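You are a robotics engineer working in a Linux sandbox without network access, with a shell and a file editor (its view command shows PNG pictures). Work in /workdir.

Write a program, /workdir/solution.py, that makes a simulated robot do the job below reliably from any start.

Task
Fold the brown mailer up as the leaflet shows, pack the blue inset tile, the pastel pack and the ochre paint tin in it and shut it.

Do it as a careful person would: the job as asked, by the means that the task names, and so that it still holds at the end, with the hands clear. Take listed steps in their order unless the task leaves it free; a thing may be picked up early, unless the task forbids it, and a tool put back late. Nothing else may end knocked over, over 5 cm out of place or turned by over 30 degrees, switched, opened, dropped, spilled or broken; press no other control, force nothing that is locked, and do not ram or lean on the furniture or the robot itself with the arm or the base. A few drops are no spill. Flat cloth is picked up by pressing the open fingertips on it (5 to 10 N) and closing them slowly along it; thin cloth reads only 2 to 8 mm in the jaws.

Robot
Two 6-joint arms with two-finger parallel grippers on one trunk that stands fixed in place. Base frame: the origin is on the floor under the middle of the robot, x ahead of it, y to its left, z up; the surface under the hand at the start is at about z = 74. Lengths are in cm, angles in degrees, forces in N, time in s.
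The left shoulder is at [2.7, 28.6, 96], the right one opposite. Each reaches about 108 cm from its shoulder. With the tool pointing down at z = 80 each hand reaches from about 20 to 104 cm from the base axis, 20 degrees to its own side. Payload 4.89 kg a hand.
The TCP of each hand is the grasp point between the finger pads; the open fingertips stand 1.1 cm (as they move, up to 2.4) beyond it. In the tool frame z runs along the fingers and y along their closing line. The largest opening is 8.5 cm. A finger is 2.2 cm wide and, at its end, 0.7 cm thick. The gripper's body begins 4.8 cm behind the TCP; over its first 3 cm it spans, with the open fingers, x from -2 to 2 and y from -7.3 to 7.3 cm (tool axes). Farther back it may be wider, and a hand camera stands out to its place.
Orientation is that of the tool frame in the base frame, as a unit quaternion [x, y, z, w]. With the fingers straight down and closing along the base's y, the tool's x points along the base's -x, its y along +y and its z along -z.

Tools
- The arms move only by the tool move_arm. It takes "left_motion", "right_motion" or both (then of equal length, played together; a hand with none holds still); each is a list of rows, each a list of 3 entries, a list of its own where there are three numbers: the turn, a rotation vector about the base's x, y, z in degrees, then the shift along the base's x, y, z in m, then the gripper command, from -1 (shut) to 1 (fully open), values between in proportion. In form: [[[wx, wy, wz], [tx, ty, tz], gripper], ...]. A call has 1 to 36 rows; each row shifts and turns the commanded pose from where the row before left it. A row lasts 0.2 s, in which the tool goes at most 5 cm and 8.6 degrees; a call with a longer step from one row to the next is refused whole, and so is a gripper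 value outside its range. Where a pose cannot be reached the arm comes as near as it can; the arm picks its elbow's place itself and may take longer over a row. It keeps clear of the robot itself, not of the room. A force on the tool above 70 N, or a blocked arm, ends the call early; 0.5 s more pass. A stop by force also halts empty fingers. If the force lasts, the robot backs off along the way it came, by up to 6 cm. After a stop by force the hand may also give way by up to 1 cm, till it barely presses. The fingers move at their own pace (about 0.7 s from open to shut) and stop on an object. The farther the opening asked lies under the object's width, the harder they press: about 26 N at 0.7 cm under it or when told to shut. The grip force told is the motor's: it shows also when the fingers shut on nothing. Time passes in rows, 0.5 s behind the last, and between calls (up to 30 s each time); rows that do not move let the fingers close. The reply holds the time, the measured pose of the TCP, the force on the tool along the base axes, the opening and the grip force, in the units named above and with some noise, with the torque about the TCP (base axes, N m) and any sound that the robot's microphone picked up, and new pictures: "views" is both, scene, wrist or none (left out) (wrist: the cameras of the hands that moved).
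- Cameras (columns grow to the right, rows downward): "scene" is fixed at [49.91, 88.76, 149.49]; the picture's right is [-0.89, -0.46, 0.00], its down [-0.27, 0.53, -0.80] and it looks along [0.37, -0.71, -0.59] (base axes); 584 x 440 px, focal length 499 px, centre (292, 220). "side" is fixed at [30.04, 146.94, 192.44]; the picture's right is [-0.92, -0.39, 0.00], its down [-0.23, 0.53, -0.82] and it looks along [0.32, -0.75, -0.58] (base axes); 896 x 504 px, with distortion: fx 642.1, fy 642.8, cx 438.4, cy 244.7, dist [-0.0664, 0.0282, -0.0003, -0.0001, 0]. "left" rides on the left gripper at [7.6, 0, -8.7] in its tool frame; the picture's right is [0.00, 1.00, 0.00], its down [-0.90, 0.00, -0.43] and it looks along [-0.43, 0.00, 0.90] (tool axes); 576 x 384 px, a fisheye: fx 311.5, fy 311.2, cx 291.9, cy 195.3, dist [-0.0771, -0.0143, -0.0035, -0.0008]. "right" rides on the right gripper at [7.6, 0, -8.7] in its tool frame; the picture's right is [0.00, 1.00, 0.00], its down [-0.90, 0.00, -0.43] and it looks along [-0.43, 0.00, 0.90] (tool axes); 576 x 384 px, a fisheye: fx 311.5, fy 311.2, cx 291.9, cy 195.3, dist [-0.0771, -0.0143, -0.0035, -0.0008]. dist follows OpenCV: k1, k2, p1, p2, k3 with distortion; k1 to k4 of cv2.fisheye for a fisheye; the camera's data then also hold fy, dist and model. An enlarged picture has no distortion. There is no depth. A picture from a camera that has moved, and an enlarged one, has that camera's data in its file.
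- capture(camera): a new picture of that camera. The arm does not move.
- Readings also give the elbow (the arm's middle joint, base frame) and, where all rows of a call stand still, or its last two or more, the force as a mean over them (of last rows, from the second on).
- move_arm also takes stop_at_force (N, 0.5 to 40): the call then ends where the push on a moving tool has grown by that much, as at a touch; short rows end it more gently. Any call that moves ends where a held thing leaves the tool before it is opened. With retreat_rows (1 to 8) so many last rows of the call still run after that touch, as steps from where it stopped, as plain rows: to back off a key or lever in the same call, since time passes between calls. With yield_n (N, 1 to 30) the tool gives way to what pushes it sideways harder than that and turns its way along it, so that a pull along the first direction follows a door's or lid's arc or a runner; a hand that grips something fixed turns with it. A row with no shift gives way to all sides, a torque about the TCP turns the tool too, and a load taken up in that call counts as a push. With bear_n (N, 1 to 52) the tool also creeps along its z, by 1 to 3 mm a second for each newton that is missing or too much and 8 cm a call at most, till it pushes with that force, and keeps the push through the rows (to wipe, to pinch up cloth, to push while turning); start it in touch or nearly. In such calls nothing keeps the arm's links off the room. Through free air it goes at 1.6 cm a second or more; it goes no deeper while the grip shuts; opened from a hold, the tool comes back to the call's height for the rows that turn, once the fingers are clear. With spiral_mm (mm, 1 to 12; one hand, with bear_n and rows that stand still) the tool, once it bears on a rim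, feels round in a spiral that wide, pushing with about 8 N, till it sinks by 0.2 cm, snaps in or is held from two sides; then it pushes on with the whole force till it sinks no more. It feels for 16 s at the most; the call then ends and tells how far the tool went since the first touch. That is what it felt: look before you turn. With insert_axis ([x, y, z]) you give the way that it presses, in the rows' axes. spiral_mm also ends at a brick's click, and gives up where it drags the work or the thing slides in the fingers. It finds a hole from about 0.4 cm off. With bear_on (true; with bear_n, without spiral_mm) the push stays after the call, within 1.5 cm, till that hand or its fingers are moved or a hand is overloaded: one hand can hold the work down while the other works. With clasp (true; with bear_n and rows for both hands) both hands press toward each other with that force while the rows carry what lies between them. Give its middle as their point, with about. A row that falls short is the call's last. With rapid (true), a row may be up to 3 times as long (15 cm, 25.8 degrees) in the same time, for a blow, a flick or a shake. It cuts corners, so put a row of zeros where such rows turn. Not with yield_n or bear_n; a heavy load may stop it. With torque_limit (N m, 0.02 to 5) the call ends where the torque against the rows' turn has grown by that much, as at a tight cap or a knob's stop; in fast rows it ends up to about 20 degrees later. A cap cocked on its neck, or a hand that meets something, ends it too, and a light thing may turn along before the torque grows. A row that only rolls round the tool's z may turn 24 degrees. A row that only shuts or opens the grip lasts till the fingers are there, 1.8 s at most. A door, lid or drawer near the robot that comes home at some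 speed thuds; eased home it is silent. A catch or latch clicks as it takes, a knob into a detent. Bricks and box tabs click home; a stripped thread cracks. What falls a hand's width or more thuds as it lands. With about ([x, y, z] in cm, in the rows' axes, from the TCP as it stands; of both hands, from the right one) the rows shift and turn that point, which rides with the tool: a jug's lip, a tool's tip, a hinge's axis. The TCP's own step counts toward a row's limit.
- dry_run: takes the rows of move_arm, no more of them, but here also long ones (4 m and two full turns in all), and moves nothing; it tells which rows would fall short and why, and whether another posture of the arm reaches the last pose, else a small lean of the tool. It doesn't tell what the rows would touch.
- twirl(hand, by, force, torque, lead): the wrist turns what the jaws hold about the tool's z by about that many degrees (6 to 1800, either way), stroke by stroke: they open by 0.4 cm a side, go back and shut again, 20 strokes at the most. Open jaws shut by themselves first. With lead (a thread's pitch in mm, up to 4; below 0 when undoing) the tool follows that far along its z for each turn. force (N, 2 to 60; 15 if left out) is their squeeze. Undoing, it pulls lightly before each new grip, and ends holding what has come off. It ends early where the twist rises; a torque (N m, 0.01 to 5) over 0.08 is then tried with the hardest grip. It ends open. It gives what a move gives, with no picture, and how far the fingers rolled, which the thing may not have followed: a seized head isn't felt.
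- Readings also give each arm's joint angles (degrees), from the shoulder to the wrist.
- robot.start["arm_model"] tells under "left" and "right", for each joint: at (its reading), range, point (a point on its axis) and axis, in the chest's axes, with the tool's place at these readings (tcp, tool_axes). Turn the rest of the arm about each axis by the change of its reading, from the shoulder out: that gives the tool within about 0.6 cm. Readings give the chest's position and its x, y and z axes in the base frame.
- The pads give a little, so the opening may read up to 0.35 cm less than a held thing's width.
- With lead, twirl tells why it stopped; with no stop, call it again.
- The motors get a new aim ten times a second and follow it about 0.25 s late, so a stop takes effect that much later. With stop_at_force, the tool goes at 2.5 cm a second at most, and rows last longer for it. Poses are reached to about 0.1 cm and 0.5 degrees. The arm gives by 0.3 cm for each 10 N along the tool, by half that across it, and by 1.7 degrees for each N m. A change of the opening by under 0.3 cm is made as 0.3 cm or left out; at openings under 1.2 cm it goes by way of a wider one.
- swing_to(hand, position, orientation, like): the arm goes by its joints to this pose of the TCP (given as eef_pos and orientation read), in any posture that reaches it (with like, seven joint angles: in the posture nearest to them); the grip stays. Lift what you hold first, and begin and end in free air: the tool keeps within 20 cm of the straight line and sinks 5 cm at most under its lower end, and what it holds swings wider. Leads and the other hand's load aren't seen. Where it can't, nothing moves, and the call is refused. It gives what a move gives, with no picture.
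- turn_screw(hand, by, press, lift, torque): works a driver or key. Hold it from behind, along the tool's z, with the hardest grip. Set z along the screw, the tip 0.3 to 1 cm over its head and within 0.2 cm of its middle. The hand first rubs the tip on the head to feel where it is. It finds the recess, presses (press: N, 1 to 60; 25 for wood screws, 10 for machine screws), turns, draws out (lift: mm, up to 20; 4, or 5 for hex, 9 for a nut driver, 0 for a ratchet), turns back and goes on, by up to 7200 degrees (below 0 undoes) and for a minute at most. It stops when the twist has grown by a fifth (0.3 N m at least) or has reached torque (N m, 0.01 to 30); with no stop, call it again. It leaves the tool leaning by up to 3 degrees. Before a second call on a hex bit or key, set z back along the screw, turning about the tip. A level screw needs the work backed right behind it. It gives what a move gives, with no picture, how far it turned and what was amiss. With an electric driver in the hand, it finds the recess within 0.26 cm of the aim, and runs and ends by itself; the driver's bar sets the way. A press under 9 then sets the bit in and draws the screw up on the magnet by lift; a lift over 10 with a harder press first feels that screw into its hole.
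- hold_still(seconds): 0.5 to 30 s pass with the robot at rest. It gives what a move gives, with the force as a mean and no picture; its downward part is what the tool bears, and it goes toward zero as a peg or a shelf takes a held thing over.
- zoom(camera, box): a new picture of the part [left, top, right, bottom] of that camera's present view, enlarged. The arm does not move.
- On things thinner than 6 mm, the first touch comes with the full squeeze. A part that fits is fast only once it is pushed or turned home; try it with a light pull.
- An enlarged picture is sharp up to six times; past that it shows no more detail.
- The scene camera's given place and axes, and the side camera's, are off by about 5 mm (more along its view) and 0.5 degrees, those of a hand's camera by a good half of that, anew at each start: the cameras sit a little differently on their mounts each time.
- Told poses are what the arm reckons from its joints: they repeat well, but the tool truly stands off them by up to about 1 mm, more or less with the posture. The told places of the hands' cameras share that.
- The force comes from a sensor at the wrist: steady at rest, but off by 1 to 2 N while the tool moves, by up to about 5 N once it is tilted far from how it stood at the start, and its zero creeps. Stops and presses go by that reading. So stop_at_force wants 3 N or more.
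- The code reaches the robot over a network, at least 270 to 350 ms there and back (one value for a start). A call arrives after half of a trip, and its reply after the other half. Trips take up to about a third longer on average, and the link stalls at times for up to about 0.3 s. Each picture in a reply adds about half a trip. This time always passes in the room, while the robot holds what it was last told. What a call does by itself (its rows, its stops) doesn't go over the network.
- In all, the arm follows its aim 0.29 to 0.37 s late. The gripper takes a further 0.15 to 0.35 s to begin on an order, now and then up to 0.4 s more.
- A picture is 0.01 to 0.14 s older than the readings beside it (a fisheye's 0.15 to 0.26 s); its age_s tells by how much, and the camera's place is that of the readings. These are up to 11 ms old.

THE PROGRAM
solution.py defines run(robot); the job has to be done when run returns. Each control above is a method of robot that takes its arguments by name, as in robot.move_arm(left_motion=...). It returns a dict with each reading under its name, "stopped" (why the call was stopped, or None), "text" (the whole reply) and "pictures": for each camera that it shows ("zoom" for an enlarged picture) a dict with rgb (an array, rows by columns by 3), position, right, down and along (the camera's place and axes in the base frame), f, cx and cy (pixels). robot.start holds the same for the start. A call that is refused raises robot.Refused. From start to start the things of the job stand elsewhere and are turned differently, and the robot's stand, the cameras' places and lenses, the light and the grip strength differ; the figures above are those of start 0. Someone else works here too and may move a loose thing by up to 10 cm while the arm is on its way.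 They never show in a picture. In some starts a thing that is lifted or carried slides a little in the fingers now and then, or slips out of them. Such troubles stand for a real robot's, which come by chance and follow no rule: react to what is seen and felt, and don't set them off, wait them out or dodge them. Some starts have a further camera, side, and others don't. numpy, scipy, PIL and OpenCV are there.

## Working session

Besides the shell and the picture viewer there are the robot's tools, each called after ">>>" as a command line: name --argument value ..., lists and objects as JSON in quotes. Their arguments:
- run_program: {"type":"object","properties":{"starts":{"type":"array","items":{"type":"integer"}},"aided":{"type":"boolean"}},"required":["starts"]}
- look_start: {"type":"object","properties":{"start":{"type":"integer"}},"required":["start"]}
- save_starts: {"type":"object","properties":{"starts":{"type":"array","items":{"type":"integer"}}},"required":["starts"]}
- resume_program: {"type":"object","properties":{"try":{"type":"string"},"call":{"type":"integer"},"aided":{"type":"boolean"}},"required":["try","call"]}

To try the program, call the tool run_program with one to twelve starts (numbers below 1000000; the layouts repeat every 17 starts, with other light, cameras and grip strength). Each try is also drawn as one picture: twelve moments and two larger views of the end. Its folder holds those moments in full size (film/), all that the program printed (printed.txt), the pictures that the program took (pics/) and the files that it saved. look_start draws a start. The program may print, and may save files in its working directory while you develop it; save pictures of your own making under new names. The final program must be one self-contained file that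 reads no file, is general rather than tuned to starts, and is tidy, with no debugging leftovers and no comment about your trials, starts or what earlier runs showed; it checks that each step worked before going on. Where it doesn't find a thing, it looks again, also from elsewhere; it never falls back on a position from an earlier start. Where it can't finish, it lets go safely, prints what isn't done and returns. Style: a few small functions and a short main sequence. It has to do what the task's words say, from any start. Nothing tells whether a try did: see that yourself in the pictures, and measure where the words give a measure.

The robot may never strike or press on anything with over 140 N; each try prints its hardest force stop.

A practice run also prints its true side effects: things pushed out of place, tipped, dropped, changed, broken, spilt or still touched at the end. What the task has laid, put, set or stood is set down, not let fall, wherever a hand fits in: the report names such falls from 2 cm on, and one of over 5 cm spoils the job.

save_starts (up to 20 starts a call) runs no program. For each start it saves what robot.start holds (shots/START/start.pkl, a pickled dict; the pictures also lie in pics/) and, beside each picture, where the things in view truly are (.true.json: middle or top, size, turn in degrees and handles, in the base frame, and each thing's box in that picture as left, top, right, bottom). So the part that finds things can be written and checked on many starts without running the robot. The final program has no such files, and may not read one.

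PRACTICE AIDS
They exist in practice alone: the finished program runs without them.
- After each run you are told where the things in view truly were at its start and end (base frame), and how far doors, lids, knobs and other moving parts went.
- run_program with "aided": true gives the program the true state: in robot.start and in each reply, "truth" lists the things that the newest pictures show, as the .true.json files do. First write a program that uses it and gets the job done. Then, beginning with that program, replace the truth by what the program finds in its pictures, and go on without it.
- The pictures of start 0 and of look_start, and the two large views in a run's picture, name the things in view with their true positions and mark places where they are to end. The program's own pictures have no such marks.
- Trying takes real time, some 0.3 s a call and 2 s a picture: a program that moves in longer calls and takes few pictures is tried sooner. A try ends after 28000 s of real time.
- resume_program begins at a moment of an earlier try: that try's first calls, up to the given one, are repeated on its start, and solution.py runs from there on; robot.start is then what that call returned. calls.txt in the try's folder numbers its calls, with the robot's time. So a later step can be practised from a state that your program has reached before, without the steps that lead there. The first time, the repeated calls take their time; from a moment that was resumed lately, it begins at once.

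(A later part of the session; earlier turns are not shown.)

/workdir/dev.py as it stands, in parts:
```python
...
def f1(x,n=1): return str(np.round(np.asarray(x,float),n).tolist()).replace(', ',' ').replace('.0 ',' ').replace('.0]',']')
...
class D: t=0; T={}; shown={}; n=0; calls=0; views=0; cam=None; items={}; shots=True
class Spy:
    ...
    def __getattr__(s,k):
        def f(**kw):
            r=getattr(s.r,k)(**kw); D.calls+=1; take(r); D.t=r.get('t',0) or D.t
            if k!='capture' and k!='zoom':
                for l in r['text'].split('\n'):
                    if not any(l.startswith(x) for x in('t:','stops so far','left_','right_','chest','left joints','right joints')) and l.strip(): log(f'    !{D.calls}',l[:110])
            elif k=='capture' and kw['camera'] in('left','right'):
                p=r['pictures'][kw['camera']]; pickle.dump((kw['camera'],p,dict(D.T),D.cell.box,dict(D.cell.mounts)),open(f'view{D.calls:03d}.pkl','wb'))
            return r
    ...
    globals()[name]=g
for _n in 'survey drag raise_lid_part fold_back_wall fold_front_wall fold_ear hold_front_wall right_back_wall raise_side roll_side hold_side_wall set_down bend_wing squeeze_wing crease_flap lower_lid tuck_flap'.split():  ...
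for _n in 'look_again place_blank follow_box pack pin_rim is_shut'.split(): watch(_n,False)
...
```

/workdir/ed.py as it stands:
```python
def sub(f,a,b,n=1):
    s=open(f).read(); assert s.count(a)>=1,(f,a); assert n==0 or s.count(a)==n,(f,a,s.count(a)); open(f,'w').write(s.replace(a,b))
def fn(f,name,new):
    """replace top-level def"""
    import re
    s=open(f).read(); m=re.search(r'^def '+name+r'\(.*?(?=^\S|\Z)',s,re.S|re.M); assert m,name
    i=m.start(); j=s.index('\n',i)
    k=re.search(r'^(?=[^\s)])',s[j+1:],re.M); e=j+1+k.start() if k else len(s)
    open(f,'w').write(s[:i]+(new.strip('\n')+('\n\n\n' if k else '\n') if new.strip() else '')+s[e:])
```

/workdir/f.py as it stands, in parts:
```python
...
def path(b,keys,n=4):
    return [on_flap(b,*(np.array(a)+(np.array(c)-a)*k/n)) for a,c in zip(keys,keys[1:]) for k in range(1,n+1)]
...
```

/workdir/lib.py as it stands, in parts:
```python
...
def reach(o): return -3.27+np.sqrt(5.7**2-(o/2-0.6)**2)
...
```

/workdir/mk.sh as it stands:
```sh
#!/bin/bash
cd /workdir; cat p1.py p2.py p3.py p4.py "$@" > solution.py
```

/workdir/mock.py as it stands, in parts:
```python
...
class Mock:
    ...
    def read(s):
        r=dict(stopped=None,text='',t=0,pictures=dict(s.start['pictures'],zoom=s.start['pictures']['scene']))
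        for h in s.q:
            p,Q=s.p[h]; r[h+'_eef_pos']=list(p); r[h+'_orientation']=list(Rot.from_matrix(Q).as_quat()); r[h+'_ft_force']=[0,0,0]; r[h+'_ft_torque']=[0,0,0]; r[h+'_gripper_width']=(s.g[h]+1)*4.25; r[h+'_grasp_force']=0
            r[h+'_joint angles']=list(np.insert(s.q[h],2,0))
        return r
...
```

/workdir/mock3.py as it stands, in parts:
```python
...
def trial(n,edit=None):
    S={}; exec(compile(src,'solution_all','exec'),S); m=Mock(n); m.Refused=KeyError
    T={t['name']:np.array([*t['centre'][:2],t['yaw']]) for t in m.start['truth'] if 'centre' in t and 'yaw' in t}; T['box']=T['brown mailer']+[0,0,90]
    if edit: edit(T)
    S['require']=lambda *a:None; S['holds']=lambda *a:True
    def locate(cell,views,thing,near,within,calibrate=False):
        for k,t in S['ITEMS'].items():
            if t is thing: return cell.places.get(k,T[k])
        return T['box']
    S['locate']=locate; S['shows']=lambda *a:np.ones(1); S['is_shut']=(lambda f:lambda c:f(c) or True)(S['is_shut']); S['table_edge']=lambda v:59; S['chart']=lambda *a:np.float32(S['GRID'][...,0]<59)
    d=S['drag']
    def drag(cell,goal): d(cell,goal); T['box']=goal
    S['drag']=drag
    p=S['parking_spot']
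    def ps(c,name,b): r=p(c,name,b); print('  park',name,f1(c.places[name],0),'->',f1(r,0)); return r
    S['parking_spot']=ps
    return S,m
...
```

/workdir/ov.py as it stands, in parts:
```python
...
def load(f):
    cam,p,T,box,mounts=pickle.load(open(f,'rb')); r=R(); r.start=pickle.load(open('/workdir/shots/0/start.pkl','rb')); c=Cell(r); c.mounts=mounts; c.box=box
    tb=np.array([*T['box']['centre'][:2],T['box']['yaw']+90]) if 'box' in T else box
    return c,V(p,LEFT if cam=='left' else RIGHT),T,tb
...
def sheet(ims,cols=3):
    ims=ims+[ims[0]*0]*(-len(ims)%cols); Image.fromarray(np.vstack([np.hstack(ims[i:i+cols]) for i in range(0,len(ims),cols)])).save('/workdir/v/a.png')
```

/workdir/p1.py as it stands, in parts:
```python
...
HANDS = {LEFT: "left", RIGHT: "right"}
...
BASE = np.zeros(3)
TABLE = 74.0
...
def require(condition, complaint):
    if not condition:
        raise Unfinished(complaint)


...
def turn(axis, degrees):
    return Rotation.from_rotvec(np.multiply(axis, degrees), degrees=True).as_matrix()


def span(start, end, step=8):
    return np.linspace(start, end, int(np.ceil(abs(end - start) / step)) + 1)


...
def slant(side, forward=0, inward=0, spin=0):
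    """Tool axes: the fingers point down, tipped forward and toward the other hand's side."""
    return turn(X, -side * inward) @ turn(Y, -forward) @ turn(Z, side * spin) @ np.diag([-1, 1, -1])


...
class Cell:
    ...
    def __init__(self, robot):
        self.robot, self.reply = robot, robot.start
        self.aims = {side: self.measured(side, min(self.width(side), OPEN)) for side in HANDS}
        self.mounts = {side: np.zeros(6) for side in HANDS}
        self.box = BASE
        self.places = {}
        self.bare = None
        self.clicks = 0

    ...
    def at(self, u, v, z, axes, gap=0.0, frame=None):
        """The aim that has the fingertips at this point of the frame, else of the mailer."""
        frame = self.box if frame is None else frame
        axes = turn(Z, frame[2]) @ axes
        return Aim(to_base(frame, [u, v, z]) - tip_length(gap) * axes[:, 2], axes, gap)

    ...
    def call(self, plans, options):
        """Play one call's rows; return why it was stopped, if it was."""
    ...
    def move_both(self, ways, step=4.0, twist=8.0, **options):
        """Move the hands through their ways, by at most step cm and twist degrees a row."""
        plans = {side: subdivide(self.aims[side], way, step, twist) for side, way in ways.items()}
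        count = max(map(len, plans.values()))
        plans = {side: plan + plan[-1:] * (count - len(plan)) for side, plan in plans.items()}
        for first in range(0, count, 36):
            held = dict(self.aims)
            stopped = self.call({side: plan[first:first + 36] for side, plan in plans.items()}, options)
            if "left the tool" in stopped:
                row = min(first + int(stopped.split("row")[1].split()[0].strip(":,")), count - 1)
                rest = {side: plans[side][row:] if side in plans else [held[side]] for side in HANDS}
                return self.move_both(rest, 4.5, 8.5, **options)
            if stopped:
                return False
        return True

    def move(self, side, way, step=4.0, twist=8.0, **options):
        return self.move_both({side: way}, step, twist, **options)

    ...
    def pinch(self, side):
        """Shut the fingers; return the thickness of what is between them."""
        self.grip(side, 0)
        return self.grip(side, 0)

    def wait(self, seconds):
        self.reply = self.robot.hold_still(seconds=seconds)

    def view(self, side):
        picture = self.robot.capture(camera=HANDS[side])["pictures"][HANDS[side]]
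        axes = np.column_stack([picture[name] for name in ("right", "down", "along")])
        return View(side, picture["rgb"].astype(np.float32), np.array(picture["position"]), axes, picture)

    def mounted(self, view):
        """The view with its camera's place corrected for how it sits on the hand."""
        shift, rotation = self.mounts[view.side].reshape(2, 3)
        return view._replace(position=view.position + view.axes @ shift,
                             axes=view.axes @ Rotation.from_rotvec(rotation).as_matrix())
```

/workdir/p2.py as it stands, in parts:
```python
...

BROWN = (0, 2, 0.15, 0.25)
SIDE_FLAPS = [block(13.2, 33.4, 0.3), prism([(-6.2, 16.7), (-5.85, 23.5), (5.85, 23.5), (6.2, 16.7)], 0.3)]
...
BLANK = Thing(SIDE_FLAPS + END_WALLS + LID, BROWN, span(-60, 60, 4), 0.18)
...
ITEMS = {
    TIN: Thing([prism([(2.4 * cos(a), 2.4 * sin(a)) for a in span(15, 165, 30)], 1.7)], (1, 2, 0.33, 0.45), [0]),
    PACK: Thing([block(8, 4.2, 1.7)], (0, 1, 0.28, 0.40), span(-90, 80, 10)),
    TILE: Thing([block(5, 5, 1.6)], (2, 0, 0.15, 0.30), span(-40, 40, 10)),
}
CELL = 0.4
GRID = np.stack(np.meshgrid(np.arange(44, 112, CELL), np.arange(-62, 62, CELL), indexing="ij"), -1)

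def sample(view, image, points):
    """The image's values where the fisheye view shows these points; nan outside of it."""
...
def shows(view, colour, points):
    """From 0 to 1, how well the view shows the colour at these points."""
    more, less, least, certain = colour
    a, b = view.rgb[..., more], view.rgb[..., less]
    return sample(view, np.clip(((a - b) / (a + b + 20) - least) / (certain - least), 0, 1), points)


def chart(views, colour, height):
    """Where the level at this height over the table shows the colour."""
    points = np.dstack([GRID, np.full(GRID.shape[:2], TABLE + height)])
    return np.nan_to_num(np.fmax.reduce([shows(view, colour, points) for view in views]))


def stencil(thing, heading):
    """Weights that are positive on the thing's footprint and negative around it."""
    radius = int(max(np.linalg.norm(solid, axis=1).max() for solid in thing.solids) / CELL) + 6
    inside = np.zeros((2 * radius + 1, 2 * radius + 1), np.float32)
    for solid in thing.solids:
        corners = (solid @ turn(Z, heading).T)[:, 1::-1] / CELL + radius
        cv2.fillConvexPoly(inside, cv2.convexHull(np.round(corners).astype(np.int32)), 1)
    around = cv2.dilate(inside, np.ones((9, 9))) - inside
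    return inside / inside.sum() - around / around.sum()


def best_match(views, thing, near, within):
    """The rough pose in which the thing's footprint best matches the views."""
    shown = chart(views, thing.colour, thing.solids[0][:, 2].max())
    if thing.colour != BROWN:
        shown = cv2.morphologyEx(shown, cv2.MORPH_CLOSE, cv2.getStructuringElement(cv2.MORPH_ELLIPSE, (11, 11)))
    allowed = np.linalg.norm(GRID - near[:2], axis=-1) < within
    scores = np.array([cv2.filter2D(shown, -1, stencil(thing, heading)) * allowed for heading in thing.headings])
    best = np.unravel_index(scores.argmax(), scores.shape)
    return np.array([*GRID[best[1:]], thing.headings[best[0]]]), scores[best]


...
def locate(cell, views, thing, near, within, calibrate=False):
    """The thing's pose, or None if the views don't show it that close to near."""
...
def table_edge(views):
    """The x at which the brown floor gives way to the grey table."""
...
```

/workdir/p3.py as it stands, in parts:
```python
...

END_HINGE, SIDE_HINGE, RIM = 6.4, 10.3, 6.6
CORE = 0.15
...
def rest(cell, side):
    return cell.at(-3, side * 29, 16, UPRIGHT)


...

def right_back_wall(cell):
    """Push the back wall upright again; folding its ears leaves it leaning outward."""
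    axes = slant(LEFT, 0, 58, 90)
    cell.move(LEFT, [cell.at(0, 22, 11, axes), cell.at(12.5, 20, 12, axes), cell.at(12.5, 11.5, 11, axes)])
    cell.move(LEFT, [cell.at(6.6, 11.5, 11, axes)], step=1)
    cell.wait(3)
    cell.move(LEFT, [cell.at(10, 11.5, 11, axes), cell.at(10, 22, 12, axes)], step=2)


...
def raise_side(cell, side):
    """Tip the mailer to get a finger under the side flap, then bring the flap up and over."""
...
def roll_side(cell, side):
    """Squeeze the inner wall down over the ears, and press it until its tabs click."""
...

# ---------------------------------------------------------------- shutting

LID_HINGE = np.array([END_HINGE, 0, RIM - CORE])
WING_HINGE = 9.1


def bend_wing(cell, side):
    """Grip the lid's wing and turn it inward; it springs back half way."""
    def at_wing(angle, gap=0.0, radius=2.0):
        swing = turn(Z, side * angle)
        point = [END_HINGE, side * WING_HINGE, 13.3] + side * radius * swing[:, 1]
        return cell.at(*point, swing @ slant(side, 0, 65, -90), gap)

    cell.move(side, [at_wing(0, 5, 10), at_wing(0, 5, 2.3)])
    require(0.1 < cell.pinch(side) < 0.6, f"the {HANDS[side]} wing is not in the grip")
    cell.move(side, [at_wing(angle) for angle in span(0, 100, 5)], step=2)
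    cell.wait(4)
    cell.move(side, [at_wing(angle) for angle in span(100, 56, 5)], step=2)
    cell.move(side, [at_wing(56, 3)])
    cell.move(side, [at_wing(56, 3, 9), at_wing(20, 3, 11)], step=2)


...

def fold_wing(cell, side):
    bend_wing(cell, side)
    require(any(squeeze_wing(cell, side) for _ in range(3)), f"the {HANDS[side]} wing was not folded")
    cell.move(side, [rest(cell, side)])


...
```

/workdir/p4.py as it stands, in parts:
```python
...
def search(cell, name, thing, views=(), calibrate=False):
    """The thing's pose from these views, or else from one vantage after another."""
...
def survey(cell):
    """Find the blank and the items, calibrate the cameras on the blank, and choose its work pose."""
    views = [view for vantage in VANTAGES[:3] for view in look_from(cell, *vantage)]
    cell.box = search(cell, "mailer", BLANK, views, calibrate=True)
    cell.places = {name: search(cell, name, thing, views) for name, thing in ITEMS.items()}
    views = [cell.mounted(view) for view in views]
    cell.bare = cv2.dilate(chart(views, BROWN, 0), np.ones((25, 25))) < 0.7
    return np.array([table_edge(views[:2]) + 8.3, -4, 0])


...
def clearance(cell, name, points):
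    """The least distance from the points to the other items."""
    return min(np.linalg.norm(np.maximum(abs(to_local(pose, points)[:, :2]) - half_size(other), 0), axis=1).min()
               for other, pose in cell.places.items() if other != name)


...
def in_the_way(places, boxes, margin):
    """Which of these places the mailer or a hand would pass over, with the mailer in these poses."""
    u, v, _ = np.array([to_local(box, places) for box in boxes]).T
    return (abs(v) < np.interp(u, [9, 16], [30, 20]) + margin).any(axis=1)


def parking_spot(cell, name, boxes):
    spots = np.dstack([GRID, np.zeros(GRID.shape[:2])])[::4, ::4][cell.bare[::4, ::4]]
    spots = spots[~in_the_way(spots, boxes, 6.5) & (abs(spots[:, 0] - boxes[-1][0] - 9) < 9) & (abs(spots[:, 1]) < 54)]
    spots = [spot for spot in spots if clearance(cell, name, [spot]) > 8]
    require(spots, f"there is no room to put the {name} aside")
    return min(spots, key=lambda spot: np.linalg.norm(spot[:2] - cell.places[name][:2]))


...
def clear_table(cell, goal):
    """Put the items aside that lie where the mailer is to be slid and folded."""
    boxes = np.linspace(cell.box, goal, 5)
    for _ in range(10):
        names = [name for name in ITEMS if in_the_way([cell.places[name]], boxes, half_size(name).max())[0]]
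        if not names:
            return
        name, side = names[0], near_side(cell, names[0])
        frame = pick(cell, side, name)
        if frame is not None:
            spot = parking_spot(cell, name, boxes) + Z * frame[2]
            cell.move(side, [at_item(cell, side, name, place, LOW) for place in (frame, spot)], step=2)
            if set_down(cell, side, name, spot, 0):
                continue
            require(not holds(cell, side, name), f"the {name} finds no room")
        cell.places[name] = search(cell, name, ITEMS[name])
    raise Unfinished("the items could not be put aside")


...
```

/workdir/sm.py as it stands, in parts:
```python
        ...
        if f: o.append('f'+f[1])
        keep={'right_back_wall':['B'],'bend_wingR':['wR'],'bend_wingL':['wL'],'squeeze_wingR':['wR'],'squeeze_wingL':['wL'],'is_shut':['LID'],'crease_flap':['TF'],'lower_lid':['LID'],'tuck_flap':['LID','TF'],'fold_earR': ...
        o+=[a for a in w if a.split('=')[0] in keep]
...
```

View /workdir/v/a.png

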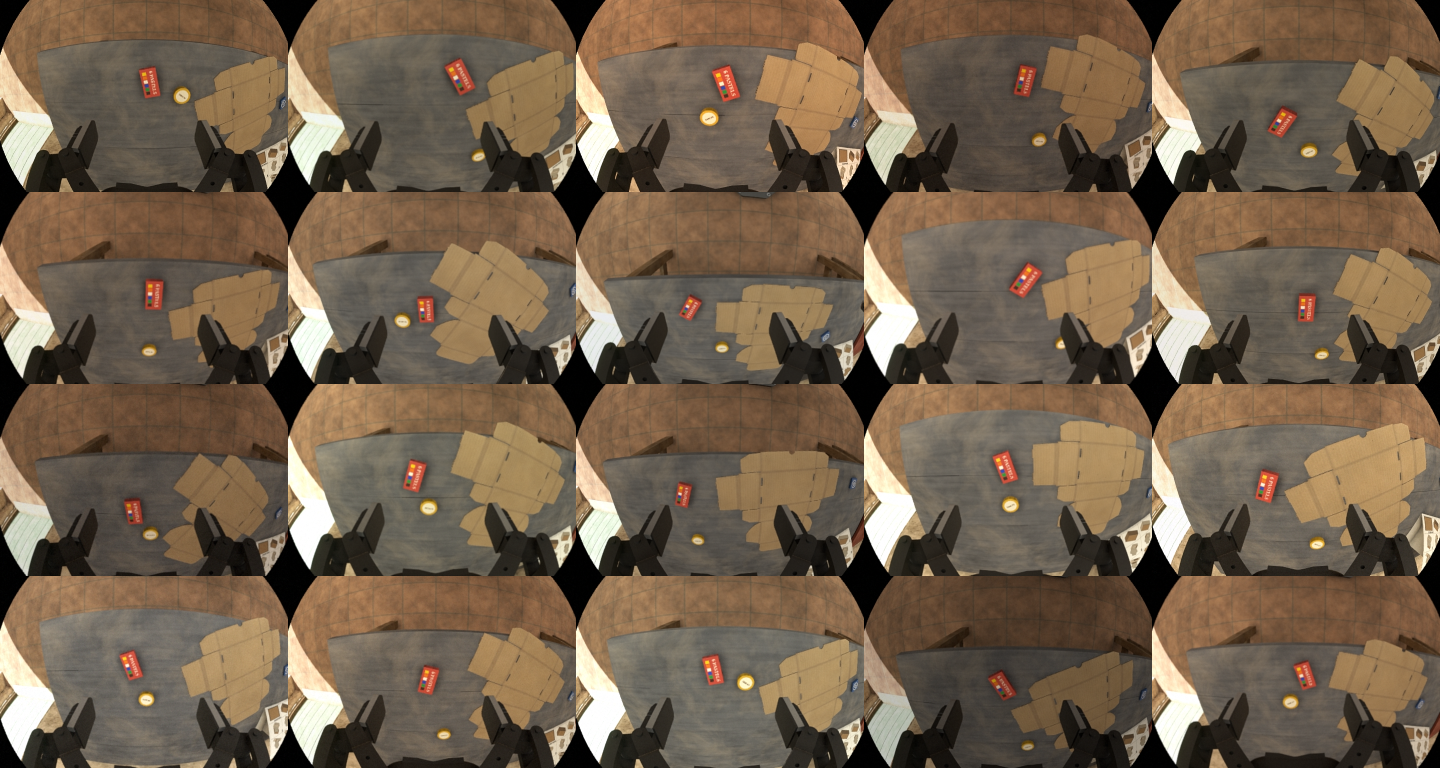

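```bash
cd /workdir && cat > /tmp/e.py <<'EOF'
import sys; sys.path.insert(0,'/workdir')
from ed import *
s=open('p1.py').read()
a=s.index('        for first in range(0, count, 36):'); b=s.index('    def move(self')
s=s[:a]+'''        held = {side: [aim] for side, aim in self.aims.items()}
        stopped = self.call({side: plan[:36] for side, plan in plans.items()}, options)
        if "left the tool" in stopped:
            row = min(int(stopped.split("row")[1].split()[0].strip(":,")), count - 1)
            return self.move_both({**held, **{side: plan[row:] for side, plan in plans.items()}}, 4.5, 8.5, **options)
        if count > 36 and not stopped:
            return self.move_both({side: plan[36:] for side, plan in plans.items()}, 4.5, 8.5, **options)
        return not stopped

'''+s[b:]
open('p1.py','w').write(s)
sub('p1.py','''by at most step cm and twist degrees a row."""''','''by step cm and twist degrees a row; False if stopped."""''')
sub('p1.py','''        self.box = BASE
''','''        self.gains = {side: np.ones(3, np.float32) for side in HANDS}
        self.box = BASE
''')
sub('p1.py','''        """The view with its camera's place corrected for how it sits on the hand."""''','''        """The view corrected for its camera's colour cast and for how that sits on the hand."""''')
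sub('p1.py','view._replace(position=view.position + view.axes @ shift,','view._replace(rgb=view.rgb * self.gains[view.side], position=view.position + view.axes @ shift,')
for f in('p1.py','p2.py','p3.py','p4.py','ov.py','tv.py'): sub(f,'mounted','corrected',0)
sub('p2.py','''def stencil(''','''def balance(views, side):
    """The gains that give the table, on this hand's side of the blank, its usual colour."""
    points = np.dstack([GRID, np.full(GRID.shape[:2], TABLE)])
    beside = (abs(GRID[..., 0] - 77) < 14) & (abs(side * GRID[..., 1] - 43) < 11)
    seen = [[sample(view, view.rgb[..., channel], points)[beside] for view in views if view.side == side]
            for channel in range(3)]
    return np.float32(TABLE_COLOUR / np.nanmedian(seen, axis=(1, 2)))


def stencil(''')
sub('p2.py','BROWN = (0, 2','TABLE_COLOUR = np.array([102, 95, 86])\nBROWN = (0, 2')
sub('p2.py','''    points = np.dstack([GRID, np.full(GRID.shape[:2], TABLE + height)])
    return np.nan_to_num(np.fmax.reduce([shows(view, colour, points) for view in views]))''','''    return np.nan_to_num(np.fmax.reduce([shows(view, colour, GRID + height * Z) for view in views]))''')
sub('p2.py','''    points = np.dstack([GRID, np.full(GRID.shape[:2], TABLE)])
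''','')
sub('p2.py','view.rgb[..., channel], points)','view.rgb[..., channel], GRID)')
sub('p2.py','GRID = np.stack(np.meshgrid(np.arange(44, 112, CELL), np.arange(-62, 62, CELL), indexing="ij"), -1)','GRID = np.stack(np.meshgrid(np.arange(44, 112, CELL), np.arange(-62, 62, CELL), TABLE, indexing="ij"), -1)[:, :, 0]')
sub('p2.py','np.linalg.norm(GRID - near[:2], axis=-1)','np.linalg.norm(GRID[..., :2] - near[:2], axis=-1)')
sub('p2.py','[*GRID[best[1:]], thing','[*GRID[best[1:]][:2], thing')
open('p2.py','a').write('''
def bare_table(views):
    """Where some view shows grey, and nothing brown or red lies within 4 cm."""
    brown = np.nan_to_num(np.fmin.reduce([shows(view, BROWN, GRID) for view in views]), nan=1)
    return cv2.dilate(cv2.blur(brown, (5, 5)), np.ones((21, 21))) < 0.6

''')
sub('p4.py','''    cell.box = search(cell, "mailer", BLANK, views, calibrate=True)''','''    cell.gains = {side: balance(views, side) for side in HANDS}
    cell.box = search(cell, "mailer", BLANK, views, calibrate=True)''')
sub('p4.py','cell.bare = cv2.dilate(chart(views, BROWN, 0), np.ones((25, 25))) < 0.7','cell.bare = bare_table(views)')
fn('p4.py','parking_spot','''
def parking_spot(cell, side, name, boxes):
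    """The nearest free spot on this hand's side, within its easy reach."""
    reached = (abs(GRID[..., 0] - boxes[-1][0] - 8.5) < 10.5) & (abs(side * GRID[..., 1] - 39) < 16)
    spots = GRID[::4, ::4][(cell.bare & reached)[::4, ::4]] * [1, 1, 0]
    spots = [spot for spot in spots[~in_the_way(spots, boxes, 6.5)] if clearance(cell, name, [spot]) > 8]
    require(spots, f"there is no room to put the {name} aside")
    return min(spots, key=lambda spot: np.linalg.norm(spot[:2] - cell.places[name][:2]))
''')
sub('p4.py','parking_spot(cell, name, boxes) + Z','parking_spot(cell, side, name, boxes) + Z')
fn('p3.py','right_back_wall','''
def turn_wing(cell, side, far, settled):
    """Grip the lid's wing, set the back wall upright by it, and bend it so far that it keeps the settled angle."""
    def at_wing(angle, gap=0.0, radius=2.0, back=0.0):
        swing = turn(Z, side * angle)
        point = [END_HINGE + back, side * WING_HINGE, 13.3] + side * radius * swing[:, 1]
        return cell.at(*point, swing @ slant(side, 0, 65, -90), gap)

    cell.move(side, [rest(cell, side), at_wing(0, 6.5, 11, 1), at_wing(0, 6.5, 2.6, 1)])
    require(0.1 < cell.pinch(side) < 0.6, f"the {HANDS[side]} wing is not in the grip")
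    cell.move(side, [at_wing(angle) for angle in span(0, far, 5)], step=1.5)
    cell.wait(4)
    cell.move(side, [at_wing(angle) for angle in span(far, settled, 5)], step=2)
    cell.move(side, [at_wing(settled, 3)])
    cell.move(side, [at_wing(settled, 3, 9), at_wing(0, 3, 11)], step=2)
''')
fn('p3.py','bend_wing','')
sub('p3.py','WING_HINGE = 9.1\n','')
sub('p3.py','END_HINGE, SIDE_HINGE, RIM = 6.4, 10.3, 6.6','END_HINGE, SIDE_HINGE, WING_HINGE, RIM = 6.4, 10.3, 9.1, 6.6')
sub('p3.py','    bend_wing(cell, side)\n','    turn_wing(cell, side, 100, 56)\n')
sub('p3.py','''def fold_wing(cell, side):''','''def fold_wing(cell, side):''')
sub('p3.py','''# ---------------------------------------------------------------- shutting''','''def fold_side(cell, side):
    """Bend the wing back out of the side flap's way, and roll that flap into a double wall."""
    turn_wing(cell, side, -30, -12)
    cell.move(side, [rest(cell, side)])
    raise_side(cell, side)
    roll_side(cell, side)


# ---------------------------------------------------------------- shutting''')
sub('p4.py','''    right_back_wall(cell)
''','')
for S in('LEFT','RIGHT'): sub('p4.py',f'''    raise_side(cell, {S})
    roll_side(cell, {S})
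''',f'''    fold_side(cell, {S})
''')
sub('dev.py','right_back_wall raise_side','turn_wing raise_side'); sub('dev.py',' bend_wing','')
sub('dev.py',"dict(D.cell.mounts)),open","dict(D.cell.mounts),dict(D.cell.gains)),open")
sub('ov.py',"cam,p,T,box,mounts=pickle","cam,p,T,box,mounts,*gains=pickle"); sub('ov.py',"c.box=box","c.box=box; c.gains=gains[0] if gains else c.gains")
sub('sm.py',"'bend_wingR':['wR'],'bend_wingL':['wL'],","'turn_wingR':['wR','B'],'turn_wingL':['wL','B'],'raise_sideL':['B','wL'],'raise_sideR':['B','wR'],")
sub('mock3.py',"def ps(c,name,b): r=p(c,name,b)","def ps(c,s,name,b): r=p(c,s,name,b)")
sub('mock3.py',"S['table_edge']=","S['bare_table']=lambda v:S['GRID'][...,0]>63; S['balance']=lambda *a:np.ones(3,np.float32); S['table_edge']=")
EOF
python3 /tmp/e.py && python3 mock3.py 7 2>&1 | grep -v "'left table': (0.8\|'arms': (2.[12]"
cat > /tmp/k.py <<'EOF'
import sys,glob,pickle; sys.path.insert(0,'/workdir')
from ov import *
out=[]
for d in sorted(glob.glob('runs/038_*')+glob.glob('runs/042_*')+glob.glob('runs/037_*')):
    L=[load(f) for f in sorted(glob.glob(d+'/view*.pkl'))[:6]]; c=L[0][0]; vs=[l[1] for l in L]; T=L[-1][2]; tb=L[-1][3]
    c.gains={s:balance(vs,s) for s in HANDS}; c.mounts={s:np.zeros(6) for s in HANDS}
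    p=locate(c,vs,BLANK,(75,0),60,True); o=[d[5:],[f1(g,2) for g in c.gains.values()],f1(p-tb,2)]
    for k,th in ITEMS.items():
        q=locate(c,vs,th,(75,0),60); o+=[None if q is None else f1(q[:2]-T[k]['centre'][:2])]
    vs=[c.corrected(v) for v in vs]; print(*o,f'{table_edge(vs[:2]):.1f}')
    ch=chart(vs,BROWN,0); out.append(np.dstack([ch*255,ch*255,bare_table(vs)*255])[::-1,::-1].astype(np.uint8))
sheet(out,5)
EOF
python3 -W ignore /tmp/k.py
```

```text
start 7
  park ochre paint tin [94.0, -31.0, -105.0] -> [86.0, -44.0, 0.0]
  park pastel pack [75.0, -37.0, -2.0] -> [74.0, -43.0, 0.0]
call 208 line ['fold_wing:606', 'turn_wing:493'] {'left jump': (-26.2, 9)}
call 225 line ['fold_wing:606', 'turn_wing:493'] {'right jump': (-26.0, 8)}
call 253 line ['shut:931', 'is_shut:677'] {'left jump': (-25.6, 1)}
calls 254
037_start10 [[0.96, 0.99, 1.01], [1.01, 0.98, 0.97]] [-0.11, -0.02, -0.06] [-0.1, -0.1] [-0.2, -0.1] [-0.0, 0.0] 59.0
037_start3 [[1.03, 1.06, 1.08], [1.2, 1.21, 1.25]] [0.07, 0.01, 0.64] [0.3, 0.0] [0.1, -0.0] [-0.0, 0.2] 59.0
037_start8 [[1.03, 0.96, 0.9], [1.15, 1.13, 1.1]] [-0.15, -0.06, -0.23] [-0.1, -0.2] [-0.2, -0.2] [0.1, -0.0] 58.6
038_start0 [[0.83, 0.82, 0.79], [0.88, 0.91, 0.93]] [0.03, 0.02, 0.3] [0.0, 0.0] [-0.0, -0.0] [-0.0, 0.1] 59.0
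038_start1 [[0.98, 1.01, 1.04], [0.91, 0.91, 0.92]] [-0.08, -0.07, 0.36] [0.1, -0.2] [-0.0, -0.2] [-0.0, -0.1] 58.6
038_start2 [[0.82, 0.83, 0.84], [1.07, 1.05, 1.02]] [-0.09, 0.05, -0.14] [-0.0, -0.1] [-0.1, -0.1] [-0.1, 0.1] 58.6
038_start4 [[1.01, 1.04, 1.06], [1.07, 1.05, 1.04]] [0.09, -0.03, -0.12] [0.2, -0.2] [0.2, -0.1] [-0.1, 0.1] 59.0
038_start5 [[0.87, 0.87, 0.84], [1.03, 1.03, 0.98]] [0.0, 0.01, -0.31] [0.0, -0.1] [-0.1, -0.1] [0.3, 0.0] 59.0
038_start8 [[1.03, 0.96, 0.9], [1.15, 1.13, 1.1]] [-0.15, -0.05, -0.2] [-0.1, -0.2] [-0.2, -0.2] [0.0, 0.0] 58.6
042_start1 [[0.98, 1.01, 1.04], [0.91, 0.91, 0.92]] [-0.08, -0.07, 0.38] [0.1, -0.2] [-0.0, -0.2] [-0.0, -0.1] 58.6
042_start4 [[1.01, 1.04, 1.06], [1.08, 1.05, 1.05]] [0.09, -0.02, -0.14] [0.2, -0.2] [0.2, -0.1] [-0.1, 0.1] 59.0
042_start6 [[1.0, 0.98, 0.96], [1.18, 1.13, 1.11]] [0.13, -0.13, -0.34] [0.4, -0.1] [0.2, -0.2] [0.1, 0.1] 59.0
042_start7 [[0.76, 0.78, 0.8], [0.99, 1.01, 1.03]] [0.03, -0.02, -0.26] [0.2, -0.1] [0.1, -0.1] [0.1, 0.1] 59.0
```

View /workdir/v/a.png

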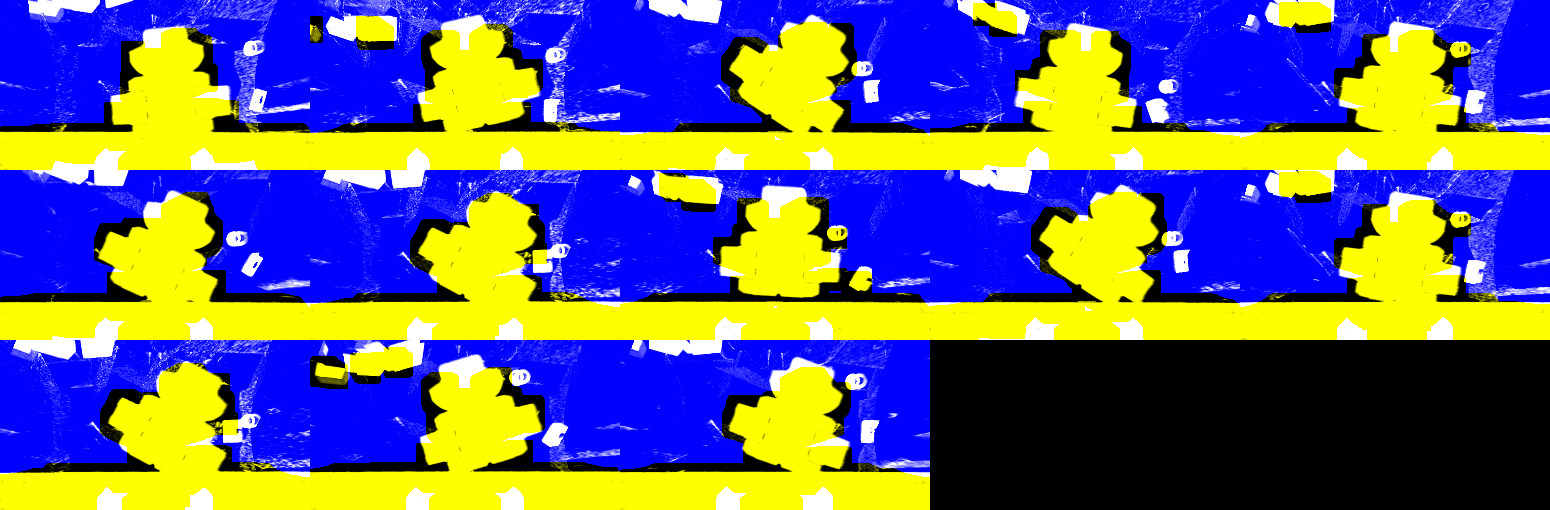

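```bash
cd /workdir && ./mk.sh dev.py
```

```text
(no output)
```

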